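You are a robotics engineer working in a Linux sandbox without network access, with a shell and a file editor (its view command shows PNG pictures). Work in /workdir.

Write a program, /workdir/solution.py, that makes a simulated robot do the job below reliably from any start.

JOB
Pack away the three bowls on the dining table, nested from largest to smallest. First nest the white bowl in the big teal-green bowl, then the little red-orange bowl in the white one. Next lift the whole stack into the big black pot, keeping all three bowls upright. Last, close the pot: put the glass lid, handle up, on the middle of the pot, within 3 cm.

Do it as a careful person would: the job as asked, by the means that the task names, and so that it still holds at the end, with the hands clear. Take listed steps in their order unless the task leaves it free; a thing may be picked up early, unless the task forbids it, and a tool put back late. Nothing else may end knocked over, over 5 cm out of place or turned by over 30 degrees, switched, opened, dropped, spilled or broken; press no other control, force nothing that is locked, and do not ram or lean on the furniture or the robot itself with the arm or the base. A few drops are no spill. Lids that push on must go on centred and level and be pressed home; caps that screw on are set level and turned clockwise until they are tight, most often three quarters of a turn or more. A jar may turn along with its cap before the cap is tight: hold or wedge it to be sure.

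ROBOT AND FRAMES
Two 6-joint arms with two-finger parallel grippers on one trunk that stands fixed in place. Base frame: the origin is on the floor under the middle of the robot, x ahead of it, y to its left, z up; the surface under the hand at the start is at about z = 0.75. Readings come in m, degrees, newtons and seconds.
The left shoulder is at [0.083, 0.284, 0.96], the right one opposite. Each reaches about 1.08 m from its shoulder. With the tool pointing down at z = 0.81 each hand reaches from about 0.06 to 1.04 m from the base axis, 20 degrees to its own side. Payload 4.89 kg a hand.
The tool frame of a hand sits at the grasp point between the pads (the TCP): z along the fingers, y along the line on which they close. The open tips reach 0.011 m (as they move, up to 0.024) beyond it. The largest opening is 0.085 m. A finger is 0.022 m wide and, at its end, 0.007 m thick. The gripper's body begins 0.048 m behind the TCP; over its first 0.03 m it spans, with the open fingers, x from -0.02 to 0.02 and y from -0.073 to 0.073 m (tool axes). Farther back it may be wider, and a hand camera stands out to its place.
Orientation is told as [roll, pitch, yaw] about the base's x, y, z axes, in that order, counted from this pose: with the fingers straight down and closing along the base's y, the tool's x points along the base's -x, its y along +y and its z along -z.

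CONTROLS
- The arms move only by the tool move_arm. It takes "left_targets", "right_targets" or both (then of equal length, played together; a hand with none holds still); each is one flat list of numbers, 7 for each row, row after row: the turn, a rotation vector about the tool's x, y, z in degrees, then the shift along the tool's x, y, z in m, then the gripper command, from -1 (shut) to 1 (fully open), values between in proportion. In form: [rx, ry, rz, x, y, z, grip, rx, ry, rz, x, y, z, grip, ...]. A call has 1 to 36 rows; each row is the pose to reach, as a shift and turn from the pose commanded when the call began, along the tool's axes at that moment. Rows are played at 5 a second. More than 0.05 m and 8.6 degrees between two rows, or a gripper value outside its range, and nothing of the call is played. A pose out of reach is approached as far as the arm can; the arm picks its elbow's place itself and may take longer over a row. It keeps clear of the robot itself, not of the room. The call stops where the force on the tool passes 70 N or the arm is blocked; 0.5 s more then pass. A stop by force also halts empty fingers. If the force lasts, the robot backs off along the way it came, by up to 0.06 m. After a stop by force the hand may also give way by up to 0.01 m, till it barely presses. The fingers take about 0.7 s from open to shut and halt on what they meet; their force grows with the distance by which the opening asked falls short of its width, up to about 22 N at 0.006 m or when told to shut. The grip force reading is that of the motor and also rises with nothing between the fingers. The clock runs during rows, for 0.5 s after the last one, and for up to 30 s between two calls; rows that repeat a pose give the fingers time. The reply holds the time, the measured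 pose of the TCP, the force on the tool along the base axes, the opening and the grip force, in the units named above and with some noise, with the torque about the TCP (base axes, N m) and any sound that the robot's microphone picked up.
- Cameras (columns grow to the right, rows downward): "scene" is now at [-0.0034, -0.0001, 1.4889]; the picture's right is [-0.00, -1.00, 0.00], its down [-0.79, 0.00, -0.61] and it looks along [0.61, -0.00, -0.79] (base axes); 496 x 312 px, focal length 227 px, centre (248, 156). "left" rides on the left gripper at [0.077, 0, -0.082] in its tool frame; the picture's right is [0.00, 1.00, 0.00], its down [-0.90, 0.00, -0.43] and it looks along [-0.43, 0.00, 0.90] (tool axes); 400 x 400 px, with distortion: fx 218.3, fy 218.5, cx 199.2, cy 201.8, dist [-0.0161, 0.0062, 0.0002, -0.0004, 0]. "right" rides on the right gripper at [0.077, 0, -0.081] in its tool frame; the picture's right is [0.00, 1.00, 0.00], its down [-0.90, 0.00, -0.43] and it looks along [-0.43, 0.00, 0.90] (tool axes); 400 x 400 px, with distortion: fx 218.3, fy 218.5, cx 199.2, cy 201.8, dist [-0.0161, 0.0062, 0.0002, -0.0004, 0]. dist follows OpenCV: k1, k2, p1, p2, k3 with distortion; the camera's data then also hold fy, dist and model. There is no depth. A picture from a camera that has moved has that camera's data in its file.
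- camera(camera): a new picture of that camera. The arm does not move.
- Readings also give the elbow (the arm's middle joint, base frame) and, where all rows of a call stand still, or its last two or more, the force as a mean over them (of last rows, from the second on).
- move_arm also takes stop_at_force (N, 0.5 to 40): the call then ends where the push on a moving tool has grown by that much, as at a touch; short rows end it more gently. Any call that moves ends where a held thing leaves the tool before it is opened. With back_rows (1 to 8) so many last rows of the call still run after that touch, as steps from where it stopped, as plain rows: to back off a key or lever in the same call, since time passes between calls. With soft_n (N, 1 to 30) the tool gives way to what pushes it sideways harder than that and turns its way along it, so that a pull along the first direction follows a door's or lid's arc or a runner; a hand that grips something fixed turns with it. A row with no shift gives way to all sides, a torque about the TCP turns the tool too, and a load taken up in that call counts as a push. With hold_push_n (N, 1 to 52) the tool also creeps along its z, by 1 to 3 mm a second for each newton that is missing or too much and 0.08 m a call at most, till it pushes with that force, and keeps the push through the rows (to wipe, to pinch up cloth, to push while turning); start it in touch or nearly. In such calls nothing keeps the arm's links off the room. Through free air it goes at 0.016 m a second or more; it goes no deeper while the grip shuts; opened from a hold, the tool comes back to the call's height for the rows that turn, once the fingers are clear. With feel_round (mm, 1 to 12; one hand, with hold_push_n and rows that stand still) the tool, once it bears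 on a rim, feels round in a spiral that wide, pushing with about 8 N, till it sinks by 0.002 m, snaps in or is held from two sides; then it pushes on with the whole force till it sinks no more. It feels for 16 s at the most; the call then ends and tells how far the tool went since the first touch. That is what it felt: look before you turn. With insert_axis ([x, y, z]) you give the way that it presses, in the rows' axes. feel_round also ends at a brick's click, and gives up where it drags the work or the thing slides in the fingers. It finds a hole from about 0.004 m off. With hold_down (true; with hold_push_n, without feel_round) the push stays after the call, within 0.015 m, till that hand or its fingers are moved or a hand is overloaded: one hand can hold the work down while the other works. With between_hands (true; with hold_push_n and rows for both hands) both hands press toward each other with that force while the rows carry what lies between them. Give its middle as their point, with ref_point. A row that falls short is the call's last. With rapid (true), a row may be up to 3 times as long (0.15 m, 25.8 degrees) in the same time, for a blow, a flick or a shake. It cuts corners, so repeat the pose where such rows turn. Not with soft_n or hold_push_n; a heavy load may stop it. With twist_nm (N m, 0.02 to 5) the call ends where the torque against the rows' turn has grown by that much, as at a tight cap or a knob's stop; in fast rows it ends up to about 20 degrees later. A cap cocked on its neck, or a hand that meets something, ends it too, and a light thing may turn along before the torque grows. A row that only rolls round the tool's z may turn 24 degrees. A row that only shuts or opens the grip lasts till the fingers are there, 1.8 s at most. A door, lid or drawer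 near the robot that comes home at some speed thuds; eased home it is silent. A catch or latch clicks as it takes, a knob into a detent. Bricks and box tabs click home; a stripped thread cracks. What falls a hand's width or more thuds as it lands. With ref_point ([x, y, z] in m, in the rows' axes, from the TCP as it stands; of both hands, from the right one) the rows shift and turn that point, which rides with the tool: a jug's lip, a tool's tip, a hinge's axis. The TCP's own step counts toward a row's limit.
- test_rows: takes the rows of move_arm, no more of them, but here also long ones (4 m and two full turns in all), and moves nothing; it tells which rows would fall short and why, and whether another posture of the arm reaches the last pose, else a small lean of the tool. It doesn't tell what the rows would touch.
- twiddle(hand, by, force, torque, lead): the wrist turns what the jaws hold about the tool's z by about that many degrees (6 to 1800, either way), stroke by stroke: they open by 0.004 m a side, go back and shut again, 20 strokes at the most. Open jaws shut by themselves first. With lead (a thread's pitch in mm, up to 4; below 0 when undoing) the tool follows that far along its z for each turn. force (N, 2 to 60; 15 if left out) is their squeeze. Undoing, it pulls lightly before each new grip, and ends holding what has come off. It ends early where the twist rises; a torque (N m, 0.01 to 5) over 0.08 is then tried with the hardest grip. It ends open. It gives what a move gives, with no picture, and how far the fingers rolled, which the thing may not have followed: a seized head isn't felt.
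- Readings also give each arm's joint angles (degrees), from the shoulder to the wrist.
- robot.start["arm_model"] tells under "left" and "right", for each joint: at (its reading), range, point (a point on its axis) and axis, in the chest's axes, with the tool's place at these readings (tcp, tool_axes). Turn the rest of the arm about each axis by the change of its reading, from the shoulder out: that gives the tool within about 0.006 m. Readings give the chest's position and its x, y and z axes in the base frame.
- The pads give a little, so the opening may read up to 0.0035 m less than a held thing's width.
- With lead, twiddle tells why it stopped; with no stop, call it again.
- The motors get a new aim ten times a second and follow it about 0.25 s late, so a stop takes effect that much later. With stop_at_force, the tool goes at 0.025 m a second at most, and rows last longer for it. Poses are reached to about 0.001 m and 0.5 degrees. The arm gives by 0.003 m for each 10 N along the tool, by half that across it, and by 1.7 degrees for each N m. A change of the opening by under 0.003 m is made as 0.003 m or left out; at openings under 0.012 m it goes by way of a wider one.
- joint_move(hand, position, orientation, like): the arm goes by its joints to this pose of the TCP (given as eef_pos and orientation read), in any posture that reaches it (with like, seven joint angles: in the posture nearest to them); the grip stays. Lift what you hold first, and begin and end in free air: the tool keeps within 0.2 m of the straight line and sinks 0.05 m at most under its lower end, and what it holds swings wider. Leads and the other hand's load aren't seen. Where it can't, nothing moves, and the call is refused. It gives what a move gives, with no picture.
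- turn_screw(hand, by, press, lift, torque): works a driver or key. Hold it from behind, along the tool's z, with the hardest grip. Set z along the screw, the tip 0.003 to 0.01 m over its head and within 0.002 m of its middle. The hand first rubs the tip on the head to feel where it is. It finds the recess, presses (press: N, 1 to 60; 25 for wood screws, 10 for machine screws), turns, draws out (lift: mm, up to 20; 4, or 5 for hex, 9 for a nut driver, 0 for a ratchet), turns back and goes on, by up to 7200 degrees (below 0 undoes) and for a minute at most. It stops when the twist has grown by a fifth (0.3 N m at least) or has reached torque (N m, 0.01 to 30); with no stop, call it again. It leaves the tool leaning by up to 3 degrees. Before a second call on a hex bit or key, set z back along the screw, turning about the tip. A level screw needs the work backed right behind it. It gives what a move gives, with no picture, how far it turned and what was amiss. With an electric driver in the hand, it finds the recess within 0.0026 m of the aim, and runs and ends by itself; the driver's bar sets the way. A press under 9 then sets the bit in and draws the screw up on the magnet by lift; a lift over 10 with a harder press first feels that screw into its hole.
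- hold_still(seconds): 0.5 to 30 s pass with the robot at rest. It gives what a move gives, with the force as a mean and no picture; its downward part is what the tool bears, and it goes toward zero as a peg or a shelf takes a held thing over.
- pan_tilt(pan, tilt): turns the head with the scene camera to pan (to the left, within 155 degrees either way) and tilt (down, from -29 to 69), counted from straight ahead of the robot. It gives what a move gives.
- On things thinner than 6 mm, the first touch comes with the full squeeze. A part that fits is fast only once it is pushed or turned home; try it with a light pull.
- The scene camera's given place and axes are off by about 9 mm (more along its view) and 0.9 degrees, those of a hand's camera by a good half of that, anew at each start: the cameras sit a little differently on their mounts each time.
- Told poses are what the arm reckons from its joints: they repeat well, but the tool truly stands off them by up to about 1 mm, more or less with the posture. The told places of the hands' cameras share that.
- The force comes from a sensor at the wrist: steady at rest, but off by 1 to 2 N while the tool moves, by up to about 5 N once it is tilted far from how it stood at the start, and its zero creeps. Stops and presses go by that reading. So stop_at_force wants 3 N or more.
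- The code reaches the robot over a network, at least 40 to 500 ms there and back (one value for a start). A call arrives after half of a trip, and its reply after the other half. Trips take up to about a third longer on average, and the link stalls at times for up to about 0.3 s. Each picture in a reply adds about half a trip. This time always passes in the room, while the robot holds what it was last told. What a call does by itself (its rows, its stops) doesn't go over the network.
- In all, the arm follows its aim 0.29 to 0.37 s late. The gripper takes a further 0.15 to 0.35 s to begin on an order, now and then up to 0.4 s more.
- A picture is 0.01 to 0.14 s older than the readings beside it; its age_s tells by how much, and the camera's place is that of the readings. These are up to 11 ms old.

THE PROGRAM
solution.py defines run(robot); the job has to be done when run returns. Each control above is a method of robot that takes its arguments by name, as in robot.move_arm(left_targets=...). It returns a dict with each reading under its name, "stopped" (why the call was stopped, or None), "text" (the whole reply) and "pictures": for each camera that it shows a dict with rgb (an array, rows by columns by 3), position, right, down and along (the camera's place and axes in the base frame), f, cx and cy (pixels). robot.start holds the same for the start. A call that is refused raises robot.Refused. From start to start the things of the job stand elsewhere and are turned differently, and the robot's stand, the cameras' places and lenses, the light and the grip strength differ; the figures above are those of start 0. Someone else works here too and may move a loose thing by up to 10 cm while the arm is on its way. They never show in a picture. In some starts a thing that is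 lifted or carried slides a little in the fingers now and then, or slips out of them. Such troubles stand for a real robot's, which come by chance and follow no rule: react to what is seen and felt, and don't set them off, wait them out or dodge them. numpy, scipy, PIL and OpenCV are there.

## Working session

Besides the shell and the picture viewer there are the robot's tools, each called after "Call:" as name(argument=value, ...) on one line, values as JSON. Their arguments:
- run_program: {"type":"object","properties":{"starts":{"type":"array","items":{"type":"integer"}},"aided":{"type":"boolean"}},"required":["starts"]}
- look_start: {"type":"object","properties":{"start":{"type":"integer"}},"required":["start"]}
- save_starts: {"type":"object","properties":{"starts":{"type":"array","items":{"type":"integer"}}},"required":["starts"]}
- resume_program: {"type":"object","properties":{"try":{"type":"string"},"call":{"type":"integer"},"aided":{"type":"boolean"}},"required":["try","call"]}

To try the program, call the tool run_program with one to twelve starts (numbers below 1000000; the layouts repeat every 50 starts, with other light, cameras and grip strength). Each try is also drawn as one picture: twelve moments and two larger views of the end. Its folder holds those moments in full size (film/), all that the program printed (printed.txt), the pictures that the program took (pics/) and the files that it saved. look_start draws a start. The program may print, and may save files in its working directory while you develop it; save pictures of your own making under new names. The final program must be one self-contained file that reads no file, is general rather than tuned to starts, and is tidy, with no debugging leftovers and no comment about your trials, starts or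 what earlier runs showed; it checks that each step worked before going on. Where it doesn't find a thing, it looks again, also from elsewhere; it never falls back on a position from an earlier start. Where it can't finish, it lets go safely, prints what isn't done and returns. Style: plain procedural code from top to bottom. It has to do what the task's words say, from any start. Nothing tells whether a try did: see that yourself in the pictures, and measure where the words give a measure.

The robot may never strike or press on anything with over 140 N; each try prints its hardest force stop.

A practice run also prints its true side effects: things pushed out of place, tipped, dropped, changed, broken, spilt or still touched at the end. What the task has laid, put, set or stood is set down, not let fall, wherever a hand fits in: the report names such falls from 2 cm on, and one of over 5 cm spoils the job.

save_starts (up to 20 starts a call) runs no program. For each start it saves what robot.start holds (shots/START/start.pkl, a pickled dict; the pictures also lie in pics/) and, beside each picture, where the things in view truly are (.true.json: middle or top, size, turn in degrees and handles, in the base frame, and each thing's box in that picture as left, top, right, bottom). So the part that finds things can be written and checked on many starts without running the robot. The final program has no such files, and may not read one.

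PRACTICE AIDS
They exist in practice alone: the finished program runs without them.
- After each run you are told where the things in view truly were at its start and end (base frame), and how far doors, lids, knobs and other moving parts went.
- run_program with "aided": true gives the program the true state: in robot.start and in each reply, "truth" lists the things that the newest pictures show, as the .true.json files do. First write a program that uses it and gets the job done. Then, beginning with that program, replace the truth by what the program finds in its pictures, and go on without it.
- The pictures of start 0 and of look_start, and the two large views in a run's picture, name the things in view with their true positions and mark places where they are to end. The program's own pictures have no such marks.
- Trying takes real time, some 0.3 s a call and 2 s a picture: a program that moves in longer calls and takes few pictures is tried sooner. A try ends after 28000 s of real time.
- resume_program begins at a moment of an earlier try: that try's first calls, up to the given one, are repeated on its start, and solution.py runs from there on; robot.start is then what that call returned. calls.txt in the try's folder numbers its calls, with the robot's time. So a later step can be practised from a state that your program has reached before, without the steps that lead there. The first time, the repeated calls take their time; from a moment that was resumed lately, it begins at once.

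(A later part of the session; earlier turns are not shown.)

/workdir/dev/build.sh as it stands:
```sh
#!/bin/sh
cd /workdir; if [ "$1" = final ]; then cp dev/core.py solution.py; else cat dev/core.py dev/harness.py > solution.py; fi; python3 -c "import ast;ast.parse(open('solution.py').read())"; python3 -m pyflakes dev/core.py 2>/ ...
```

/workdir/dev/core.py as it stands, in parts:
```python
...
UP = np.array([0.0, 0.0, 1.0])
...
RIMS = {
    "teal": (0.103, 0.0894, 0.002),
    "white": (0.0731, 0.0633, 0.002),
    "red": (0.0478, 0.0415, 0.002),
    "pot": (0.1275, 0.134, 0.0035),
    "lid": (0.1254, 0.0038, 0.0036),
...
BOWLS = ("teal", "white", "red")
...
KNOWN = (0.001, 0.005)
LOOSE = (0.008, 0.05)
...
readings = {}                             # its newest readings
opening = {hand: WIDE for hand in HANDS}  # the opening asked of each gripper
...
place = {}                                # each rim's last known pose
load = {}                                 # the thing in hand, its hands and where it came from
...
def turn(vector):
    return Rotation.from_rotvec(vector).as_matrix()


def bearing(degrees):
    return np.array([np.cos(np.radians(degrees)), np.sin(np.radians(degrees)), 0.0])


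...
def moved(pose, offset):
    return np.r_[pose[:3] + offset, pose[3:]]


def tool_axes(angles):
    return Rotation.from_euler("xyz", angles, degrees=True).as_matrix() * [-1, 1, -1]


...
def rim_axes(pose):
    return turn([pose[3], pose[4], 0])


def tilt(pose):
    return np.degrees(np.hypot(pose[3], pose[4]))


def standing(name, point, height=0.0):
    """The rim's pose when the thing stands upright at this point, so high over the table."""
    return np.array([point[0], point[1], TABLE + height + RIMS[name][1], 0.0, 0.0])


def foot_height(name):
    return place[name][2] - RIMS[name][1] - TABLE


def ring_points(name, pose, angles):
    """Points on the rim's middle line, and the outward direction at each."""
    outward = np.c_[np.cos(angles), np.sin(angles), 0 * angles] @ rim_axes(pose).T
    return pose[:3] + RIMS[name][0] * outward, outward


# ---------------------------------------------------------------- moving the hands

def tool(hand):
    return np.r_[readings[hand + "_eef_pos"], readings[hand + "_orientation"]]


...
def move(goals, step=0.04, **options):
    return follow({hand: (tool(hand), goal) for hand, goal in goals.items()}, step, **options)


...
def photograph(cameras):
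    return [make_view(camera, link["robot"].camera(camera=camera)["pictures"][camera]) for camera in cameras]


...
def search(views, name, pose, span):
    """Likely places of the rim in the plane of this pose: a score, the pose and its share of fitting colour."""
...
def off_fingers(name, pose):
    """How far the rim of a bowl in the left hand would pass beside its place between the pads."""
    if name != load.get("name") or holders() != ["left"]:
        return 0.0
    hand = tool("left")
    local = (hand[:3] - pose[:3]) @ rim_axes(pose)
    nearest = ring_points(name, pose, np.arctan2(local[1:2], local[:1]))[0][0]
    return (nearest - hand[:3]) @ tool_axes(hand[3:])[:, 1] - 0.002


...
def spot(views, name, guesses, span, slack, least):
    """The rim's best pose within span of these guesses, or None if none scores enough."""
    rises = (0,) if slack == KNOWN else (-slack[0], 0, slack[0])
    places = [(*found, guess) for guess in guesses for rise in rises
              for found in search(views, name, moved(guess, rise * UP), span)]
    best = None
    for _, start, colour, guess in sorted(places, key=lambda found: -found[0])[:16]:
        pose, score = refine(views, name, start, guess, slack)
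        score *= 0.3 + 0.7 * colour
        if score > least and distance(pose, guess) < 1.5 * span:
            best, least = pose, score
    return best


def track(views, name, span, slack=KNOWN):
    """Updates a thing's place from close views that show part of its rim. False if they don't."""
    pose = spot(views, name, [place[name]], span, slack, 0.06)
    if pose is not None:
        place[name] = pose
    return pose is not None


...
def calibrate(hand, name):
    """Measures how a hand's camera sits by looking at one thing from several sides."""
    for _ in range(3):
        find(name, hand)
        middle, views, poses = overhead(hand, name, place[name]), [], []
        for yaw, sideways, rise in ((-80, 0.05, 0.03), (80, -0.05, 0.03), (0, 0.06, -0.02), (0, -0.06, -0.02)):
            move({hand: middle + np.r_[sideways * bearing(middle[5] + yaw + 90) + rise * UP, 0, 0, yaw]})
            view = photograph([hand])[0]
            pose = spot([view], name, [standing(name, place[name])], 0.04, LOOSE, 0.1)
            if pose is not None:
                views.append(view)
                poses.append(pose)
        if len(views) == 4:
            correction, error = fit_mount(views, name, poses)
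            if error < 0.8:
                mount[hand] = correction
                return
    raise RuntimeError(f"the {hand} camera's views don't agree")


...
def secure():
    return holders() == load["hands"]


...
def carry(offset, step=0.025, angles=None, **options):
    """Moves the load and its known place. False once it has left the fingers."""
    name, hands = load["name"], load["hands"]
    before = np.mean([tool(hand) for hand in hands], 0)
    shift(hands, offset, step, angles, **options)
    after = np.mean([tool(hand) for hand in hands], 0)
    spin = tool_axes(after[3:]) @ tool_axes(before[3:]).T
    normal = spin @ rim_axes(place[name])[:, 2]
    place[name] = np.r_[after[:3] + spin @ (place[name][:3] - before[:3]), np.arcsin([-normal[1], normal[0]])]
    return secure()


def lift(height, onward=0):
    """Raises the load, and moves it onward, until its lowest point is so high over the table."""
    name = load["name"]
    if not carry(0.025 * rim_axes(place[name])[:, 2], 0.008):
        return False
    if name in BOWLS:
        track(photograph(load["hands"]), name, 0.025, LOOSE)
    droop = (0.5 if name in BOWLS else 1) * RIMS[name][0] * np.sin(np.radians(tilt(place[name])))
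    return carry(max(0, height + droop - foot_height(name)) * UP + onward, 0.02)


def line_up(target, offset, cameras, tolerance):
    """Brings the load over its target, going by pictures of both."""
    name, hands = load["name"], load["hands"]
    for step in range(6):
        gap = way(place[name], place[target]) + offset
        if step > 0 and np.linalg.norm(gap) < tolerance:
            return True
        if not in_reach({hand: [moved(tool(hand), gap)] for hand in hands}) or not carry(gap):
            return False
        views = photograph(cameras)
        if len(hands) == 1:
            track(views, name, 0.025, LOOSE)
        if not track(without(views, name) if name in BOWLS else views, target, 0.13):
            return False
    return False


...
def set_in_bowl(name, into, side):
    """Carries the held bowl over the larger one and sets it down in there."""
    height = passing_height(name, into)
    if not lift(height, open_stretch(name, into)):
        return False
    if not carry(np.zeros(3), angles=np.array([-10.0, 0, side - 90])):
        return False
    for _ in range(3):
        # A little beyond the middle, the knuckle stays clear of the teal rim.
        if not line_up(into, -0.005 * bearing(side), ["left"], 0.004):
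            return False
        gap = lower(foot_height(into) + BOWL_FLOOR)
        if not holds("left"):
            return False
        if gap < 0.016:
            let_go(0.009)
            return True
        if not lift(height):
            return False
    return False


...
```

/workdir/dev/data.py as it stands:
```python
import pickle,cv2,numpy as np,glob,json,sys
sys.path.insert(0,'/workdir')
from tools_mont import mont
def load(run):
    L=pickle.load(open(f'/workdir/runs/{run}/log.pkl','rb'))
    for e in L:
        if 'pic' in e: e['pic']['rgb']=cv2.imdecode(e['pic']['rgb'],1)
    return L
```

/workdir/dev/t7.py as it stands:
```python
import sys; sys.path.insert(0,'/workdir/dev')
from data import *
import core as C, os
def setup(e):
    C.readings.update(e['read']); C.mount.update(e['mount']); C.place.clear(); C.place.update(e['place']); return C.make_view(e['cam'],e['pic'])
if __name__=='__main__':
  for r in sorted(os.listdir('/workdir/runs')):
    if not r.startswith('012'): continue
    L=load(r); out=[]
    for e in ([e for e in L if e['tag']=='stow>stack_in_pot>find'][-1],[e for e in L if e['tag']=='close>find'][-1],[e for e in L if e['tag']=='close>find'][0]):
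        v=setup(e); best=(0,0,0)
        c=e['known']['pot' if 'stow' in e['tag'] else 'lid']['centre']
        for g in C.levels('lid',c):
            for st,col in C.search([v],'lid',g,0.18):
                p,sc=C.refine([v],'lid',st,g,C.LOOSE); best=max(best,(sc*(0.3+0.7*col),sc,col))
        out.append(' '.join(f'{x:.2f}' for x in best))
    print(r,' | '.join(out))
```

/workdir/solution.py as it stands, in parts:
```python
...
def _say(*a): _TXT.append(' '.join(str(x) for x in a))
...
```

```bash
cd /workdir; cat dev/t11.py | head -70; grep -h "left span 0.025 geo" runs/01[4-9]*/log.txt runs/02*/log.txt| grep -v NONE | awk '{print $2,$7}' | sort | uniq -c | head -60; grep -B3 "lid.*span 0.025 geo.*NONE" runs/0{1,2}*/log.txt | cut -c1-220
```

```text
import sys,time; sys.path.insert(0,'/workdir/dev')
from t7 import *
from multiprocessing import Pool
OF=C.off_fingers
def job(r):
    L=pickle.load(open(f'/workdir/runs/{r}/log.pkl','rb')); out=[]
    for i,e in enumerate(L):
        k=e['load'].get('name')
        if k in('white','red') and e['cam']=='left' and e['tag'].split('>')[-1] in('lift','line_up') and k in e['truth']:
            e['pic']['rgb']=cv2.imdecode(e['pic']['rgb'],1); v=setup(e); C.load.clear(); C.load.update(e['load']); C.opening['left']=0; t=e['truth'][k]; res=[]
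            for sl in (C.LOOSE,(0.008,0.1),C.FREE):
                p=C.spot([v],k,[C.place[k]],0.025,sl,0.06)
                if p is None: res+=[np.nan]*5; continue
                c=p[:3]+C.rim_axes(p)[:,2]*{'white':-.0307,'red':-.0198}[k]
                res+=[*((c-t['centre'])*1000),C.tilt(p)-t['tilt'],OF(k,p)*1000]
            out.append((r,i,k,res))
    return out
if __name__=='__main__':
    R=[r for r in sorted(os.listdir('/workdir/runs')) if r[:3] in sys.argv[1:]]
    with Pool(2) as P: A=sum(P.map(job,R),[])
    np.set_printoptions(precision=1,suppress=True,linewidth=200)
    for k in('white','red'):
        X=np.array([a[3] for a in A if a[2]==k]); print(k,len(X),'nan',np.isnan(X).sum(0)[[0,5,10]]); print(' mean',np.nanmean(X,0)); print(' sd  ',np.nanstd(X,0)); print(' max ',np.nanmax(np.abs(X),0))
    for a in A:
        if not np.nanmax(np.abs(a[3]))<6: print(a[:3],np.array(a[3]))
      1 red 0.12
      1 red 0.13
      1 red 0.19
      1 red 0.21
      2 red 0.22
      1 red 0.23
      3 red 0.24
      2 red 0.25
      5 red 0.26
      3 red 0.29
      5 red 0.30
      7 red 0.31
      6 red 0.33
      3 red 0.34
      2 red 0.35
      2 red 0.36
      1 red 0.37
      2 red 0.38
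      1 white 0.06
      2 white 0.09
      5 white 0.10
      2 white 0.11
      1 white 0.12
      3 white 0.13
      2 white 0.14
      3 white 0.15
      2 white 0.16
      4 white 0.17
     10 white 0.18
      1 white 0.19
      3 white 0.20
      1 white 0.21
      3 white 0.22
      5 white 0.23
      6 white 0.24
      3 white 0.26
      2 white 0.27
      2 white 0.28
      1 white 0.30
      1 white 0.32
runs/011_start10/log.txt-#156 t=252.0 close>set_on_pot>lift>carry right p=[0.6859, -0.279, 0.839] o=[0.1, -19.7, 6.0] F=[1.1, 0.8, -5.4] T=[-0.1, 0.11, 0.0] w=0.0157 
runs/011_start10/log.txt-      TRUE lid [0.693, -0.278, 0.808] yaw -174.0 tilt 0 [0.775, 0.842]
runs/011_start10/log.txt-#157 pic46 right close>set_on_pot>lift
runs/011_start10/log.txt:      spot lid right span 0.025 geo 0.06 cpu 0.3 NONE
--
runs/011_start8/log.txt-#194 t=334.8 close>set_on_pot>lift>carry right p=[0.5206, -0.2857, 0.8382] o=[0.3, -19.9, 90.0] F=[0.4, 0.1, -4.5] T=[-0.04, 0.04, 0.02] w=0.0155 
runs/011_start8/log.txt-      TRUE lid [0.52, -0.28, 0.808] yaw 90.0 tilt 0 [0.775, 0.842]
runs/011_start8/log.txt-#195 pic56 right close>set_on_pot>lift
runs/011_start8/log.txt:      spot lid right span 0.025 geo 0.05 cpu 0.3 NONE
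--
runs/011_start9/log.txt-#144 t=252.8 close>set_on_pot>lift>carry right p=[0.4641, -0.3066, 0.8385] o=[-0.2, -19.6, -3.0] F=[-0.2, 0.2, -5.8] T=[-0.04, -0.08, 0.0] w=0.0157 
runs/011_start9/log.txt-      TRUE lid [0.47, -0.307, 0.809] yaw 177.0 tilt 0 [0.775, 0.842]
runs/011_start9/log.txt-#145 pic42 right close>set_on_pot>lift
runs/011_start9/log.txt:      spot lid right span 0.025 geo 0.05 cpu 0.3 NONE
```

```bash
cd /workdir; cp dev/core.py dev/core_v2.py; python3 - <<'E'
s=open('dev/core.py').read()
def rep(old,new):
    global s
    assert s.count(old)==1,old
    s=s.replace(old,new)
rep('''def standing(name, point, height=0.0):''','''def swung(pose, spin, start, goal):
    """The rim's pose after a turn about a point that goes from start to goal."""
    normal = spin @ rim_axes(pose)[:, 2]
    return np.r_[goal + spin @ (pose[:3] - start), np.arcsin([-normal[1], normal[0]])]


def standing(name, point, height=0.0):''')
rep('''    return pose[:3] + RIMS[name][0] * outward, outward

''','''    return pose[:3] + RIMS[name][0] * outward, outward


def nearest_on_rim(name, pose, point):
    local = (point[:3] - pose[:3]) @ rim_axes(pose)
    return ring_points(name, pose, np.arctan2(local[1:2], local[:1]))[0][0]

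''')
rep('''    hand = tool("left")
    local = (hand[:3] - pose[:3]) @ rim_axes(pose)
    nearest = ring_points(name, pose, np.arctan2(local[1:2], local[:1]))[0][0]
    return (nearest - hand[:3]) @ tool_axes(hand[3:])[:, 1] - 0.002
''','''    hand = tool("left")
    return (nearest_on_rim(name, pose, hand) - hand[:3]) @ tool_axes(hand[3:])[:, 1] - 0.002
''')
rep('''    spin = tool_axes(after[3:]) @ tool_axes(before[3:]).T
    normal = spin @ rim_axes(place[name])[:, 2]
    place[name] = np.r_[after[:3] + spin @ (place[name][:3] - before[:3]), np.arcsin([-normal[1], normal[0]])]
    return secure()

''','''    place[name] = swung(place[name], tool_axes(after[3:]) @ tool_axes(before[3:]).T, before[:3], after[:3])
    return secure()


def sits_firm(views):
    """Updates the load's place from these views. False if it has slid down in the fingers."""
    name, hand = load["name"], tool(load["hands"][0])
    expected = place[name]
    guesses = [expected]
    if name in BOWLS[1:]:
        # A bowl that has slid sags about the fingertips.
        pinch = nearest_on_rim(name, expected, hand)
        hinge = np.cross(pinch - expected[:3], rim_axes(expected)[:, 2]) / RIMS[name][0]
        slid = pinch + 0.008 * tool_axes(hand[3:])[:, 2]
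        guesses += [swung(expected, turn(sag * hinge), pinch, slid) for sag in (0.1, 0.25, 0.4, 0.55)]
    pose = spot(views, name, guesses, 0.025, LOOSE, 0.06)
    if pose is not None:
        place[name] = pose
    return expected[2] - place[name][2] < 0.014

''')
open('dev/core.py','w').write(s)
E
cat dev/t7.py | head -30
cat > dev/t12.py <<'E'
import sys,time; sys.path.insert(0,'/workdir/dev')
from t7 import *
from multiprocessing import Pool
def job(r):
    L=pickle.load(open(f'/workdir/runs/{r}/log.pkl','rb')); out=[]
    for i,e in enumerate(L):
        k=e['load'].get('name')
        if k in('white','red') and e['cam']=='left' and e['tag'].split('>')[-1] in('lift','line_up','set_in_bowl') and k in e['truth']:
            e['pic']['rgb']=cv2.imdecode(e['pic']['rgb'],1); v=setup(e); C.load.clear(); C.load.update(e['load']); C.opening['left']=0; t=e['truth'][k]
            ex=C.place[k].copy(); t0=time.time(); ok=C.sits_firm([v]); p=C.place[k]
            c=p[:3]+C.rim_axes(p)[:,2]*{'white':-.0307,'red':-.0198}[k]
            out.append((r,i,k,e['tag'].split('>')[-1],ok,[*((c-t['centre'])*1000),C.tilt(p)-t['tilt'],t['tilt'],(ex[2]-p[2])*1000,time.time()-t0]))
    return out
if __name__=='__main__':
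    R=[r for r in sorted(os.listdir('/workdir/runs')) if r[:3] in sys.argv[1:] and os.path.exists(f'/workdir/runs/{r}/log.pkl')]
    with Pool(2) as P: A=sum(P.map(job,R),[])
    np.set_printoptions(precision=1,suppress=True,linewidth=200)
    for k in('white','red'):
        X=np.array([a[5] for a in A if a[2]==k]); print(k,len(X)); print(' mean',np.nanmean(X,0)); print(' sd  ',np.nanstd(X,0)); print(' max ',np.nanmax(np.abs(X),0))
    for a in A:
        if not a[4] or np.max(np.abs(a[5][:4]))>5 or a[5][5]>9: print(a[:5],np.array(a[5]))
E
timeout 560 python3 dev/t12.py 013 014 015 016 017 018 019 020 022 023
```

```text
import sys; sys.path.insert(0,'/workdir/dev')
from data import *
import core as C, os
def setup(e):
    C.readings.update(e['read']); C.mount.update(e['mount']); C.place.clear(); C.place.update(e['place']); return C.make_view(e['cam'],e['pic'])
if __name__=='__main__':
  for r in sorted(os.listdir('/workdir/runs')):
    if not r.startswith('012'): continue
    L=load(r); out=[]
    for e in ([e for e in L if e['tag']=='stow>stack_in_pot>find'][-1],[e for e in L if e['tag']=='close>find'][-1],[e for e in L if e['tag']=='close>find'][0]):
        v=setup(e); best=(0,0,0)
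        c=e['known']['pot' if 'stow' in e['tag'] else 'lid']['centre']
        for g in C.levels('lid',c):
            for st,col in C.search([v],'lid',g,0.18):
                p,sc=C.refine([v],'lid',st,g,C.LOOSE); best=max(best,(sc*(0.3+0.7*col),sc,col))
        out.append(' '.join(f'{x:.2f}' for x in best))
    print(r,' | '.join(out))
white 93
 mean [ 0.7 -1.6 -1.9 -1.5 10.1  2.4  1.1]
 sd   [ 2.1  4.8  4.4  3.3 13.1  5.4  0.1]
 max  [ 7.9 30.1 20.8 13.8 62.  31.6  1.2]
red 67
 mean [ 0.1 -0.4 -1.  -0.5  6.8  1.8  1.1]
 sd   [1.1 1.4 1.7 1.6 8.6 4.3 0.1]
 max  [ 4.3  5.9  7.   5.9 65.  21.6  1.2]
('013_start58', 15, 'white', 'lift', np.False_) [ 1.1  0.8  0.1 -0.2  7.  19.1  1.1]
('013_start58', 46, 'white', 'lift', np.True_) [  2.8   1.3   1.9 -13.8  17.    0.    1.1]
('013_start58', 70, 'red', 'lift', np.True_) [ 1.1  2.6  4.4  2.5  9.  10.5  1. ]
('013_start58', 71, 'red', 'line_up', np.True_) [ 1.2 -0.2 -0.8 -2.  11.   9.2  1.1]
('013_start61', 48, 'white', 'lift', np.True_) [  7.    1.8 -10.2 -11.7  14.    0.    1.1]
('013_start61', 49, 'white', 'line_up', np.True_) [  4.4  -4.3 -10.6  -8.7  13.    0.    1.1]
('013_start61', 50, 'white', 'line_up', np.True_) [ -2.5  -8.7 -11.5  -9.3  13.    0.    1.1]
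('013_start61', 51, 'white', 'line_up', np.True_) [ -2.2  -6.4 -10.4  -9.6  13.   -7.3   1.2]
('013_start61', 52, 'white', 'line_up', np.True_) [ -2.2  -5.9 -10.7  -9.5  13.   -9.5   1.1]
('013_start61', 53, 'white', 'lift', np.True_) [  6.6  -6.8 -14.   -9.   13.   -6.3   1.1]
('013_start61', 54, 'white', 'line_up', np.True_) [  7.9 -30.1 -20.8  -8.   13.    0.    1.1]
('013_start61', 55, 'white', 'lift', np.True_) [  7.  -29.5 -20.1  -8.1  13.    0.    1.2]
('013_start61', 56, 'white', 'line_up', np.True_) [  6.3  -6.7 -13.2  -8.6  13.   -1.5   1.1]
('013_start61', 57, 'white', 'line_up', np.True_) [-5.7 -5.4 -9.6 -9.4 13.  -2.   1.1]
('013_start61', 58, 'white', 'line_up', np.True_) [ -2.3  -6.6 -10.4  -8.7  13.   -5.6   1.1]
('014_start59', 29, 'white', 'lift', np.True_) [-1.8 -6.8 -0.3  1.7 55.  -0.2  1.1]
('014_start60', 22, 'white', 'lift', np.False_) [-3.   4.8  2.5  5.2 11.  21.4  1.1]
('014_start60', 28, 'white', 'lift', np.True_) [-0.2  0.4 -0.5 -0.   6.  13.   1.1]
('014_start60', 48, 'red', 'lift', np.True_) [-1.   2.8  2.2  2.6 10.  13.   1.1]
('015_start56', 46, 'red', 'lift', np.True_) [-1.9 -5.9 -1.6 -5.6 65.  -1.1  1.2]
('015_start56', 47, 'red', 'line_up', np.True_) [ 4.3 -5.2 -7.   5.9  7.   0.   1.2]
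('015_start56', 48, 'red', 'line_up', np.True_) [  0.4  -4.   -6.7  -2.    7.  -12.2   1.1]
('015_start57', 38, 'red', 'lift', np.False_) [-0.9 -1.2 -2.   0.1 31.  21.6  1.1]
('015_start57', 39, 'red', 'line_up', np.False_) [ 1.8 -1.  -1.2 -1.  12.  15.9  1.2]
('015_start59', 24, 'white', 'lift', np.True_) [-1.8 -6.7  0.   1.1 58.  -0.2  1. ]
('023_start76', 23, 'white', 'lift', np.False_) [ 0.2 -0.7 -1.1 -0.7  9.  19.8  1. ]
('023_start76', 24, 'white', 'line_up', np.False_) [-0.5  0.1  0.1 -0.1 23.  31.6  0.9]
```

```bash
cd /workdir; python3 - <<'E'
s=open('dev/core.py').read()
def rep(old,new):
    global s
    assert s.count(old)==1,old
    s=s.replace(old,new)
rep('''def lift(height, onward=0):
    """Raises the load, and moves it onward, until its lowest point is so high over the table."""
    name = load["name"]
    if not carry(0.025 * rim_axes(place[name])[:, 2], 0.008):
        return False
    if name in BOWLS:
        track(photograph(load["hands"]), name, 0.025, LOOSE)
    droop = (0.5 if name in BOWLS else 1) * RIMS[name][0] * np.sin(np.radians(tilt(place[name])))
    return carry(max(0, height + droop - foot_height(name)) * UP + onward, 0.02)
''','''def rise(height, onward=0):
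    """Raises the load, and moves it onward, until its lowest point is so high over the table."""
    name = load["name"]
    droop = (0.5 if name in BOWLS else 1) * RIMS[name][0] * np.sin(np.radians(tilt(place[name])))
    return carry(max(0, height + droop - foot_height(name)) * UP + onward, 0.02)


def lift(height, onward=0):
    """Takes the load just off its support and, if it sits firm in the fingers, on to this height."""
    name = load["name"]
    if not carry(0.025 * rim_axes(place[name])[:, 2], 0.008):
        return False
    if name in BOWLS and not sits_firm(photograph(load["hands"])):
        return False
    return rise(height, onward)
''')
rep('''            track(views, name, 0.025, LOOSE)
''','''            sits_firm(views)
''')
rep('''    if not carry(np.zeros(3), angles=np.array([-10.0, 0, side - 90])):
        return False
''','''    if not carry(np.zeros(3), angles=np.array([-10.0, 0, side - 90])):
        return False
    if not sits_firm(photograph(["left"])) and not rise(height + 0.012):
        return False
''')
rep('''def track(views, name, span, slack=KNOWN):''','''def track(views, name, span):''')
rep('''    pose = spot(views, name, [place[name]], span, slack, 0.06)
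    if pose is not None:
        place[name] = pose
    return pose is not None''','''    pose = spot(views, name, [place[name]], span, KNOWN, 0.06)
    if pose is not None:
        place[name] = pose
    return pose is not None''')
rep('''    rises = (0,) if slack == KNOWN else (-slack[0], 0, slack[0])
    places = [(*found, guess) for guess in guesses for rise in rises
              for found in search(views, name, moved(guess, rise * UP), span)]''','''    heights = (0,) if slack == KNOWN else (-slack[0], 0, slack[0])
    places = [(*found, guess) for guess in guesses for height in heights
              for found in search(views, name, moved(guess, height * UP), span)]''')
rep('''        for yaw, sideways, rise in ((-80, 0.05, 0.03), (80, -0.05, 0.03), (0, 0.06, -0.02), (0, -0.06, -0.02)):
            move({hand: middle + np.r_[sideways * bearing(middle[5] + yaw + 90) + rise * UP, 0, 0, yaw]})''','''        for yaw, sideways, up in ((-80, 0.05, 0.03), (80, -0.05, 0.03), (0, 0.06, -0.02), (0, -0.06, -0.02)):
            move({hand: middle + np.r_[sideways * bearing(middle[5] + yaw + 90) + up * UP, 0, 0, yaw]})''')
open('dev/core.py','w').write(s)
E
grep -n "track(\|rise" dev/core.py
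cat > dev/x7.py <<'E'

# ---- DEV: shallow grasps stand in for a bowl that has slid. 1st grasp: seen at the first check; 2nd: seen only on the way
_take,_firm=take,sits_firm; _K={'white':0,'red':0}; _SKIP=[0]
def take(name,grasp,width,wary):
    if name not in _K or _K[name]>=2: return _take(name,grasp,width,wary)
    d={'white':0.0105,'red':0.007}[name]
    def shallow(pose):
        g=grasp(pose)['left']; return {'left':moved(g,-d*tool_axes(g[3:])[:,2])}
    ok=_take(name,shallow,width,wary)
    if ok:
        _K[name]+=1; place[name]=moved(place[name],d*UP); _SKIP[0]=int(_K[name]==2)
    return ok
def sits_firm(views):
    if _SKIP[0]: _SKIP[0]=0; return True
    r=_firm(views); _say('      firm',r)
    if not r: _EV.append(f"t{readings['clock']:.0f} slid {load['name']} tilt {tilt(place[load['name']]):.0f}")
    return r
E
dev/build.sh; cat dev/x7.py >> solution.py; python3 -c "import ast;ast.parse(open('solution.py').read())"
```

```text
431:def track(views, name, span):
610:    seen = track(photograph(hands), name, 0.12)
650:def rise(height, onward=0):
664:    return rise(height, onward)
679:        if not track(without(views, name) if name in BOWLS else views, target, 0.13):
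788:    if not sits_firm(photograph(["left"])) and not rise(height + 0.012):
1061 solution.py
```

Call:
run_program(starts=[76,54,59], aided=true)

```text
start 76: the program ran to its end; ended at 474 s after 308 calls; force stops 0; side effects: none; picture: runs/024_start76/film.png
truly, at the start (base frame, m): soup bowl middle [0.322, 0.311, 0.783], turned 164.0 degrees; snack bowl middle [0.386, 0.038, 0.796], turned 1.0 degrees; salsa bowl middle [0.56, 0.37, 0.772], turned 90.0 degrees; stock pot top [0.644, 0.039, 0.755], turned 89.0 degrees; pot lid middle [0.401, -0.287, 0.783], turned 88.0 degrees; stock pot middle [0.644, 0.039, 0.816], turned 89.0 degrees; domino middle [0.684, 0.462, 0.754], turned -129.0 degrees; domino middle [0.642, 0.493, 0.754], turned 164.0 degrees; domino middle [0.594, 0.46, 0.754], turned 152.0 degrees; domino middle [0.709, 0.404, 0.754], turned 158.0 degrees; domino middle [0.577, 0.51, 0.754], turned -118.0 degrees; domino middle [0.768, 0.427, 0.754], turned -20.0 degrees; domino middle [0.532, 0.461, 0.754], turned 137.0 degrees; domino middle [0.768, 0.507, 0.754], turned -72.0 degrees; domino middle [0.514, 0.409, 0.754], turned 160.0 degrees; domino middle [0.634, 0.578, 0.754], turned 126.0 degrees
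truly, at the end (base frame, m): soup bowl middle [0.646, 0.05, 0.794], turned 166.0 degrees; snack bowl middle [0.646, 0.042, 0.8], turned 4.0 degrees; salsa bowl middle [0.646, 0.049, 0.79], turned 87.0 degrees; stock pot top [0.644, 0.039, 0.755], turned 89.0 degrees; pot lid middle [0.644, 0.039, 0.916], turned 38.0 degrees; stock pot middle [0.644, 0.039, 0.816], turned 89.0 degrees; domino box middle [0.38, 0.6, 0.775], turned 94.0 degrees; domino middle [0.52, 0.511, 0.754], turned -176.0 degrees; domino middle [0.485, 0.597, 0.754], turned -26.0 degrees; domino middle [0.532, 0.461, 0.754], turned 137.0 degrees; domino middle [0.577, 0.51, 0.754], turned -118.0 degrees; domino middle [0.514, 0.409, 0.754], turned 160.0 degrees; domino middle [0.503, 0.641, 0.754], turned -84.0 degrees; domino middle [0.571, 0.581, 0.754], turned 157.0 degrees; domino middle [0.594, 0.46, 0.754], turned 152.0 degrees; domino middle [0.55, 0.644, 0.754], turned 123.0 degrees
truly, parts that move: remote cooler key slides from 0 (shut) to 2 (open) mm: -0 at the start, -0 to -0 on the way, -0 at the end; remote warmer key slides from 0 (shut) to 2 (open) mm: -0 at the start, -0 to -0 on the way, -0 at the end; remote power key slides from 0 (shut) to 2 (open) mm: -0 at the start, -0 to -0 on the way, -0 at the end
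Done: the bowls are nested in the closed pot.
clock 474.4 | t65 MOVED white 0.079 | t91 slid white tilt 14 | t140 slid white tilt 23 | t158 slid white tilt 40 | t185 MOVED white 0.259 | t319 stow>set_in_pot>lift>rise>carry: row 1 (left hand): the held thing left  z0.88/0.88

start 54: the program ran to its end; ended at 376 s after 214 calls; force stops 0; side effects: none; picture: runs/024_start54/film.png
truly, at the start (base frame, m): soup bowl middle [0.34, 0.384, 0.783], turned -32.0 degrees; snack bowl middle [0.372, 0.08, 0.796], turned 147.0 degrees; salsa bowl middle [0.56, 0.37, 0.772], turned 90.0 degrees; stock pot top [0.67, 0.08, 0.755], turned 90.0 degrees; pot lid middle [0.404, -0.275, 0.783], turned -90.0 degrees; stock pot middle [0.67, 0.08, 0.816], turned 90.0 degrees; domino middle [0.514, 0.409, 0.754], turned 160.0 degrees; domino middle [0.531, 0.462, 0.754], turned 137.0 degrees; domino middle [0.52, 0.512, 0.754], turned -176.0 degrees; domino middle [0.593, 0.46, 0.754], turned 152.0 degrees
truly, at the end (base frame, m): soup bowl middle [0.67, 0.077, 0.794], turned -32.0 degrees; snack bowl middle [0.672, 0.078, 0.8], turned 144.0 degrees; salsa bowl middle [0.67, 0.075, 0.79], turned 92.0 degrees; pot lid middle [0.67, 0.08, 0.916], turned -141.0 degrees; stock pot middle [0.67, 0.08, 0.816], turned 90.0 degrees; domino box middle [0.38, 0.6, 0.775], turned 94.0 degrees; domino middle [0.52, 0.512, 0.754], turned -176.0 degrees; domino middle [0.485, 0.597, 0.754], turned -26.0 degrees; domino middle [0.531, 0.462, 0.754], turned 137.0 degrees; domino middle [0.577, 0.51, 0.754], turned -118.0 degrees; domino middle [0.514, 0.41, 0.754], turned 160.0 degrees; domino middle [0.503, 0.641, 0.754], turned -84.0 degrees; domino middle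 [0.571, 0.581, 0.754], turned 157.0 degrees; domino middle [0.593, 0.46, 0.754], turned 152.0 degrees; domino middle [0.55, 0.644, 0.754], turned 123.0 degrees; domino middle [0.634, 0.579, 0.754], turned 126.0 degrees
truly, parts that move: remote cooler key slides from 0 (shut) to 2 (open) mm: -0 at the start, -0 to -0 on the way, -0 at the end; remote warmer key slides from 0 (shut) to 2 (open) mm: -0 at the start, -0 to -0 on the way, -0 at the end; remote power key slides from 0 (shut) to 2 (open) mm: -0 at the start, -0 to -0 on the way, -0 at the end
Done: the bowls are nested in the closed pot.
clock 375.5 | t84 slid white tilt 12 | t146 slid white tilt 23 | t316 MOVED lid 0.061

start 59: the program ran to its end; ended at 294 s after 204 calls; force stops 0; side effects: none; picture: runs/024_start59/film.png
truly, at the start (base frame, m): soup bowl middle [0.376, 0.216, 0.783], turned -88.0 degrees; snack bowl middle [0.44, 0.0, 0.796], turned 90.0 degrees; salsa bowl middle [0.61, 0.32, 0.772], turned 90.0 degrees; stock pot top [0.72, 0.03, 0.755], turned 90.0 degrees; pot lid middle [0.47, -0.308, 0.783], turned 176.0 degrees; stock pot middle [0.72, 0.03, 0.816], turned 90.0 degrees; domino middle [0.644, 0.41, 0.754], turned 152.0 degrees; domino middle [0.692, 0.443, 0.754], turned 164.0 degrees; domino middle [0.627, 0.46, 0.754], turned -118.0 degrees; domino middle [0.734, 0.412, 0.754], turned -129.0 degrees; domino middle [0.582, 0.411, 0.754], turned 137.0 degrees; domino middle [0.57, 0.461, 0.754], turned -176.0 degrees; domino middle [0.684, 0.528, 0.754], turned 126.0 degrees; domino middle [0.621, 0.531, 0.754], turned 157.0 degrees; domino middle [0.564, 0.359, 0.754], turned 160.0 degrees; domino middle [0.759, 0.354, 0.754], turned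 158.0 degrees
truly, at the end (base frame, m): soup bowl middle [0.723, 0.026, 0.794], turned -82.0 degrees; snack bowl middle [0.721, 0.029, 0.8], turned 90.0 degrees; salsa bowl middle [0.724, 0.022, 0.79], turned 91.0 degrees; pot lid middle [0.72, 0.027, 0.916], turned -146.0 degrees; stock pot middle [0.72, 0.03, 0.816], turned 90.0 degrees; domino box middle [0.43, 0.55, 0.775], turned 94.0 degrees; domino middle [0.535, 0.547, 0.754], turned -26.0 degrees; domino middle [0.553, 0.591, 0.754], turned -84.0 degrees; domino middle [0.57, 0.461, 0.754], turned -176.0 degrees; domino middle [0.6, 0.594, 0.754], turned 123.0 degrees; domino middle [0.582, 0.411, 0.754], turned 137.0 degrees; domino middle [0.621, 0.531, 0.754], turned 157.0 degrees; domino middle [0.627, 0.46, 0.754], turned -118.0 degrees; domino middle [0.564, 0.359, 0.754], turned 160.0 degrees; domino middle [0.644, 0.41, 0.754], turned 152.0 degrees; domino middle [0.533, 0.733, 0.754], turned -53.0 degrees
truly, parts that move: remote cooler key slides from 0 (shut) to 2 (open) mm: -0 at the start, -0 to -0 on the way, -0 at the end; remote warmer key slides from 0 (shut) to 2 (open) mm: -0 at the start, -0 to -0 on the way, -0 at the end; remote power key slides from 0 (shut) to 2 (open) mm: -0 at the start, -0 to -0 on the way, -0 at the end
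Done: the bowls are nested in the closed pot.
clock 293.4 | t73 slid white tilt 5 | t107 slid white tilt 9
```

```bash
cd /workdir; awk '/t=12[0-9]\./,/t=25[0-9]/' runs/024_start76/log.txt | grep -v "reach\|look_down>travel" | cut -c1-215 | head -100
```

```text
#101 t=125.1 nest>take>take>travel left p=[0.385, 0.3531, 0.9301] o=[-13.9, -0.2, -0.4] F=[-0.1, -0.5, 0.3] T=[0.09, -0.02, 0.01] w=0.0276 
#102 t=128.2 nest>take>take>travel left p=[0.3836, 0.3544, 0.8886] o=[-13.8, -0.2, 0.1] F=[0.3, -0.4, 0.4] T=[0.06, 0.04, 0.01] w=0.0276 
#103 pic22 left nest>take>take
      spot white left span 0.12 geo 0.48 cpu 0.0 [0.3839 0.2635 0.8132] tilt 0.4 ERR [-1.1 -0.5] dz -0.1 truetilt 0
#104 t=132.6 nest>take>take left p=[0.384, 0.3393, 0.8294] o=[-13.3, 0.2, 0.1] F=[0.1, -0.2, 0.0] T=[0.03, 0.03, 0.02] w=0.0276 
#105 pic23 left nest>take>take
      spot white left span 0.006 geo 0.25 cpu 0.0 [0.3841 0.2634 0.8136] tilt 0.3 ERR [-0.9 -0.6] dz 0.3 truetilt 0
#106 t=134.4 nest>take>take>grip left p=[0.3839, 0.3392, 0.8294] o=[-13.5, 0.4, 0.0] F=[-0.5, -1.3, 0.7] T=[-0.08, -0.05, -0.02] w=0.0036 
#107 t=136.1 nest>set_in_bowl>lift>carry left p=[0.3843, 0.3398, 0.8544] o=[-13.2, 0.2, 0.1] F=[0.1, 0.4, -2.7] T=[0.11, -0.02, 0.0] w=0.0043 
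      TRUE white [0.386, 0.275, 0.791] yaw 166.0 tilt 14 [0.737, 0.845]
#108 pic24 left nest>set_in_bowl>lift
#109 t=138.3 nest>set_in_bowl>lift>rise>carry left p=[0.3844, 0.3387, 0.9374] o=[-13.3, 0.0, 0.0] F=[-0.3, -0.5, -3.2] T=[0.22, -0.06, 0.0] w=0.0053 
#110 t=139.5 nest>set_in_bowl>carry left p=[0.3846, 0.3393, 0.9368] o=[-9.6, 0.0, 0.1] F=[0.2, 0.2, -3.5] T=[0.11, 0.03, -0.01] w=0.0053 
      TRUE white [0.386, 0.284, 0.863] yaw 166.0 tilt 24 [0.796, 0.93]
#111 pic25 left nest>set_in_bowl
      spot white left span 0.025 geo 0.48 cpu 0.7 [0.3853 0.2718 0.8915] tilt 23.5 ERR [-0.7 -12.2] dz 32.2 truetilt 24
      firm False
#112 t=142.0 nest>set_in_bowl>rise>carry left p=[0.3841, 0.3393, 1.0031] o=[-9.7, 0.1, 0.1] F=[0.0, -0.2, -3.1] T=[0.18, 0.0, -0.01] w=0.0053 
#114 t=145.1 nest>set_in_bowl>line_up>carry left p=[0.3869, 0.0987, 1.0021] o=[-9.7, 0.0, 0.1] F=[-0.3, -0.3, -2.9] T=[0.2, -0.04, 0.0] w=0.0053 
      TRUE white [0.388, 0.043, 0.928] yaw 166.0 tilt 24 [0.861, 0.995]
#115 pic26 left nest>set_in_bowl>line_up
      spot white left span 0.025 geo 0.47 cpu 0.8 [0.3876 0.0308 0.9561] tilt 23.9 ERR [-0.4 -12.2] dz 31.8 truetilt 24
      firm True
      spot teal left span 0.13 geo 0.24 cpu 0.1 [0.3860 0.0374 0.8398] tilt 1.0 ERR [0.0 -0.6] dz 0.4 truetilt 0
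#116 t=154.0 nest>set_in_bowl>lower>carry left p=[0.3866, 0.0995, 0.9019] o=[-9.6, 0.0, 0.1] F=[0.2, 0.1, -2.8] T=[0.15, 0.02, 0.0] w=0.0053 
#117 t=156.3 nest>set_in_bowl>lower>carry left p=[0.3867, 0.1002, 0.8855] o=[-9.8, 0.1, 0.1] F=[-0.1, -0.2, -3.0] T=[0.1, 0.02, -0.01] w=0.0043 STOP stopped in row 8 (left hand): the force on the tool changed by as 
#118 t=158.1 nest>set_in_bowl>lift>carry left p=[0.3861, 0.0896, 0.9075] o=[-9.7, 0.0, 0.1] F=[-0.2, -0.2, -2.8] T=[0.12, -0.05, 0.0] w=0.0048 
      TRUE white [0.387, 0.052, 0.818] yaw 169.0 tilt 40 [0.734, 0.902]
#119 pic27 left nest>set_in_bowl>lift
      spot white left span 0.025 geo 0.50 cpu 0.6 [0.3866 0.0320 0.8416] tilt 39.7 ERR [-0.4 -20.0] dz 44.3 truetilt 40
      firm False
#120 t=161.0 nest>put_back>carry left p=[0.387, 0.0888, 1.0364] o=[-9.7, 0.0, 0.1] F=[-0.3, -0.7, -3.4] T=[0.19, -0.05, 0.01] w=0.0048 
#121 t=162.2 nest>put_back>carry left p=[0.3869, 0.0892, 1.0366] o=[-13.4, 0.0, 0.1] F=[-0.1, 0.6, -3.4] T=[0.0, -0.02, 0.01] w=0.0048 
#122 t=165.1 nest>put_back>carry left p=[0.3829, 0.3253, 1.0377] o=[-13.4, 0.0, 0.1] F=[0.6, -0.2, -3.3] T=[0.15, 0.07, -0.03] w=0.0048 
#123 t=172.9 nest>put_back>lower>carry left p=[0.3828, 0.3258, 0.9374] o=[-13.4, 0.0, 0.1] F=[-0.1, 0.0, -2.5] T=[0.13, -0.03, 0.02] w=0.0048 
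#124 t=177.5 nest>put_back>lower>carry left p=[0.3825, 0.3261, 0.8859] o=[-13.4, 0.1, 0.1] F=[0.6, 0.2, -3.0] T=[0.11, 0.09, -0.02] w=0.0048 STOP stopped in row 20 (left hand): the force on the tool changed by as mu
#125 t=178.8 nest>put_back>let_go>grip left p=[0.3826, 0.3263, 0.886] o=[-13.4, 0.0, 0.1] F=[0.4, 0.3, -0.3] T=[0.05, 0.07, -0.01] w=0.0252 
#126 t=180.6 nest>put_back>let_go left p=[0.3825, 0.3397, 0.9443] o=[-13.4, 0.0, 0.1] F=[-0.6, -0.3, -0.5] T=[0.04, -0.08, 0.01] w=0.0247 
      TRUE white [0.384, 0.309, 0.783] yaw 165.0 tilt 0 [0.75, 0.815]
#129 pic28 left nest>nested>find>look_down
      spot teal left span 0.18 geo 0.42 cpu 0.2 [0.3864 0.0372 0.8400] tilt 1.1 ERR [0.4 -0.8] dz 0.6 truetilt 0
      spot white left span 0.04 geo 0.06 cpu 0.4 NONE
#131 pic29 left nest>find>look_down
#132 t=189.6 nest>find>look_down left p=[0.4187, 0.3362, 0.9805] o=[-0.3, 0.2, -25.8] F=[0.0, 0.4, -0.1] T=[-0.06, 0.0, -0.01] w=0.0852 
#133 pic30 left nest>find>look_down
      spot white left+left span 0.03 geo 0.50 cpu 11.8 [0.3834 0.3092 0.8139] tilt 0.4 ERR [-0.6 0.2] dz 0.6 truetilt 0
#148 t=207.5 nest>take>take>travel left p=[0.3831, 0.3964, 0.93] o=[-13.5, 0.3, 0.2] F=[-0.1, -0.1, 0.0] T=[0.02, -0.02, 0.01] w=0.0281 
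#149 t=211.0 nest>take>take>travel left p=[0.3837, 0.3975, 0.8786] o=[-13.5, 0.3, 0.1] F=[-0.2, 0.4, -0.4] T=[-0.05, -0.03, 0.02] w=0.0281 
#150 pic31 left nest>take>take
      spot white left span 0.12 geo 0.48 cpu 0.1 [0.3830 0.3091 0.8135] tilt 0.4 ERR [-1.0 0.1] dz 0.2 truetilt 0
#151 t=215.4 nest>take>take left p=[0.3833, 0.382, 0.8196] o=[-14.1, 0.0, 0.1] F=[0.7, 0.2, 0.3] T=[-0.02, 0.12, -0.01] w=0.0281 
#152 pic32 left nest>take>take
      spot white left span 0.006 geo 0.21 cpu 0.0 [0.3832 0.3090 0.8137] tilt 0.3 ERR [-0.8 -0.0] dz 0.4 truetilt 0
#153 t=217.2 nest>take>take>grip left p=[0.3834, 0.3818, 0.8198] o=[-14.6, 0.0, 0.1] F=[0.4, -1.1, 0.9] T=[-0.3, 0.04, 0.02] w=0.0036 
#154 t=218.9 nest>set_in_bowl>lift>carry left p=[0.3829, 0.3829, 0.845] o=[-13.7, 0.0, 0.1] F=[0.3, 0.2, -3.7] T=[0.14, 0.04, -0.02] w=0.0036 
      TRUE white [0.383, 0.312, 0.804] yaw 165.0 tilt 3 [0.766, 0.841]
#155 pic33 left nest>set_in_bowl>lift
      spot white left span 0.025 geo 0.16 cpu 0.9 [0.3828 0.3104 0.8346] tilt 2.8 ERR [-0.2 -1.6] dz 5.3 truetilt 3
      firm True
#156 t=222.2 nest>set_in_bowl>lift>rise>carry left p=[0.383, 0.3529, 0.9423] o=[-13.8, 0.0, 0.1] F=[-0.1, 0.2, -3.1] T=[0.17, -0.02, 0.01] w=0.0036 
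#157 t=223.3 nest>set_in_bowl>carry left p=[0.383, 0.3526, 0.9425] o=[-10.2, -0.4, 0.1] F=[0.1, -0.1, -3.7] T=[0.18, 0.01, -0.01] w=0.0036 
      TRUE white [0.384, 0.285, 0.897] yaw 165.0 tilt 7 [0.854, 0.94]
#158 pic34 left nest>set_in_bowl
      spot white left span 0.025 geo 0.16 cpu 0.9 [0.3830 0.2809 0.9275] tilt 6.8 ERR [-1.0 -4.1] dz 10.2 truetilt 7
      firm True
#160 t=227.5 nest>set_in_bowl>line_up>carry left p=[0.3861, 0.1041, 0.9432] o=[-10.3, -0.4, 0.1] F=[0.1, 0.1, -3.2] T=[0.19, 0.01, -0.01] w=0.0036 
      TRUE white [0.386, 0.036, 0.897] yaw 165.0 tilt 7 [0.854, 0.941]
#161 pic35 left nest>set_in_bowl>line_up
      spot white left span 0.025 geo 0.15 cpu 0.9 [0.3861 0.0324 0.9283] tilt 6.9 ERR [0.1 -3.6] dz 11.0 truetilt 7
      firm True
      spot teal left span 0.13 geo 0.21 cpu 0.1 [0.3862 0.0376 0.8398] tilt 1.1 ERR [0.2 -0.4] dz 0.4 truetilt 0
#162 t=236.4 nest>set_in_bowl>lower>carry left p=[0.3871, 0.1039, 0.843] o=[-10.2, -0.4, 0.1] F=[0.3, 0.0, -3.2] T=[0.17, 0.04, 0.0] w=0.0036 
#163 t=238.2 nest>set_in_bowl>lower>carry left p=[0.3866, 0.104, 0.837] o=[-10.5, -0.4, 0.1] F=[0.4, -0.6, -2.1] T=[0.06, 0.05, -0.01] w=0.0031 STOP stopped in row 5 (left hand): the force on the tool changed by as 
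#164 t=239.6 nest>set_in_bowl>let_go>grip left p=[0.3866, 0.1041, 0.8358] o=[-10.0, 0.0, 0.1] F=[0.0, 0.7, -0.3] T=[-0.01, -0.01, 0.01] w=0.012 
#165 t=241.3 nest>set_in_bowl>let_go left p=[0.3866, 0.1147, 0.8955] o=[-10.1, -0.1, 0.1] F=[0.9, -0.7, -0.3] T=[0.07, 0.12, -0.03] w=0.012 
      TRUE white [0.387, 0.038, 0.789] yaw 165.0 tilt 0 [0.757, 0.822]
#168 pic36 left nest>nested>find>look_down
      spot teal left span 0.18 geo 0.41 cpu 0.2 [0.3862 0.0376 0.8400] tilt 0.9 ERR [0.2 -0.4] dz 0.6 truetilt 0
      spot white left span 0.04 geo 0.49 cpu 0.2 [0.3869 0.0375 0.8203] tilt 0.4 ERR [-0.1 -0.5] dz -0.0 truetilt 0
#170 pic37 left nest>nested>find>look_down
      spot teal left span 0.18 geo 0.40 cpu 0.2 [0.3863 0.0378 0.8400] tilt 0.9 ERR [0.3 -0.2] dz 0.6 truetilt 0
      spot white left span 0.04 geo 0.48 cpu 0.1 [0.3869 0.0376 0.8202] tilt 0.3 ERR [-0.1 -0.4] dz -0.1 truetilt 0
      spot red left span 0.04 geo 0.04 cpu 0.5 NONE
```

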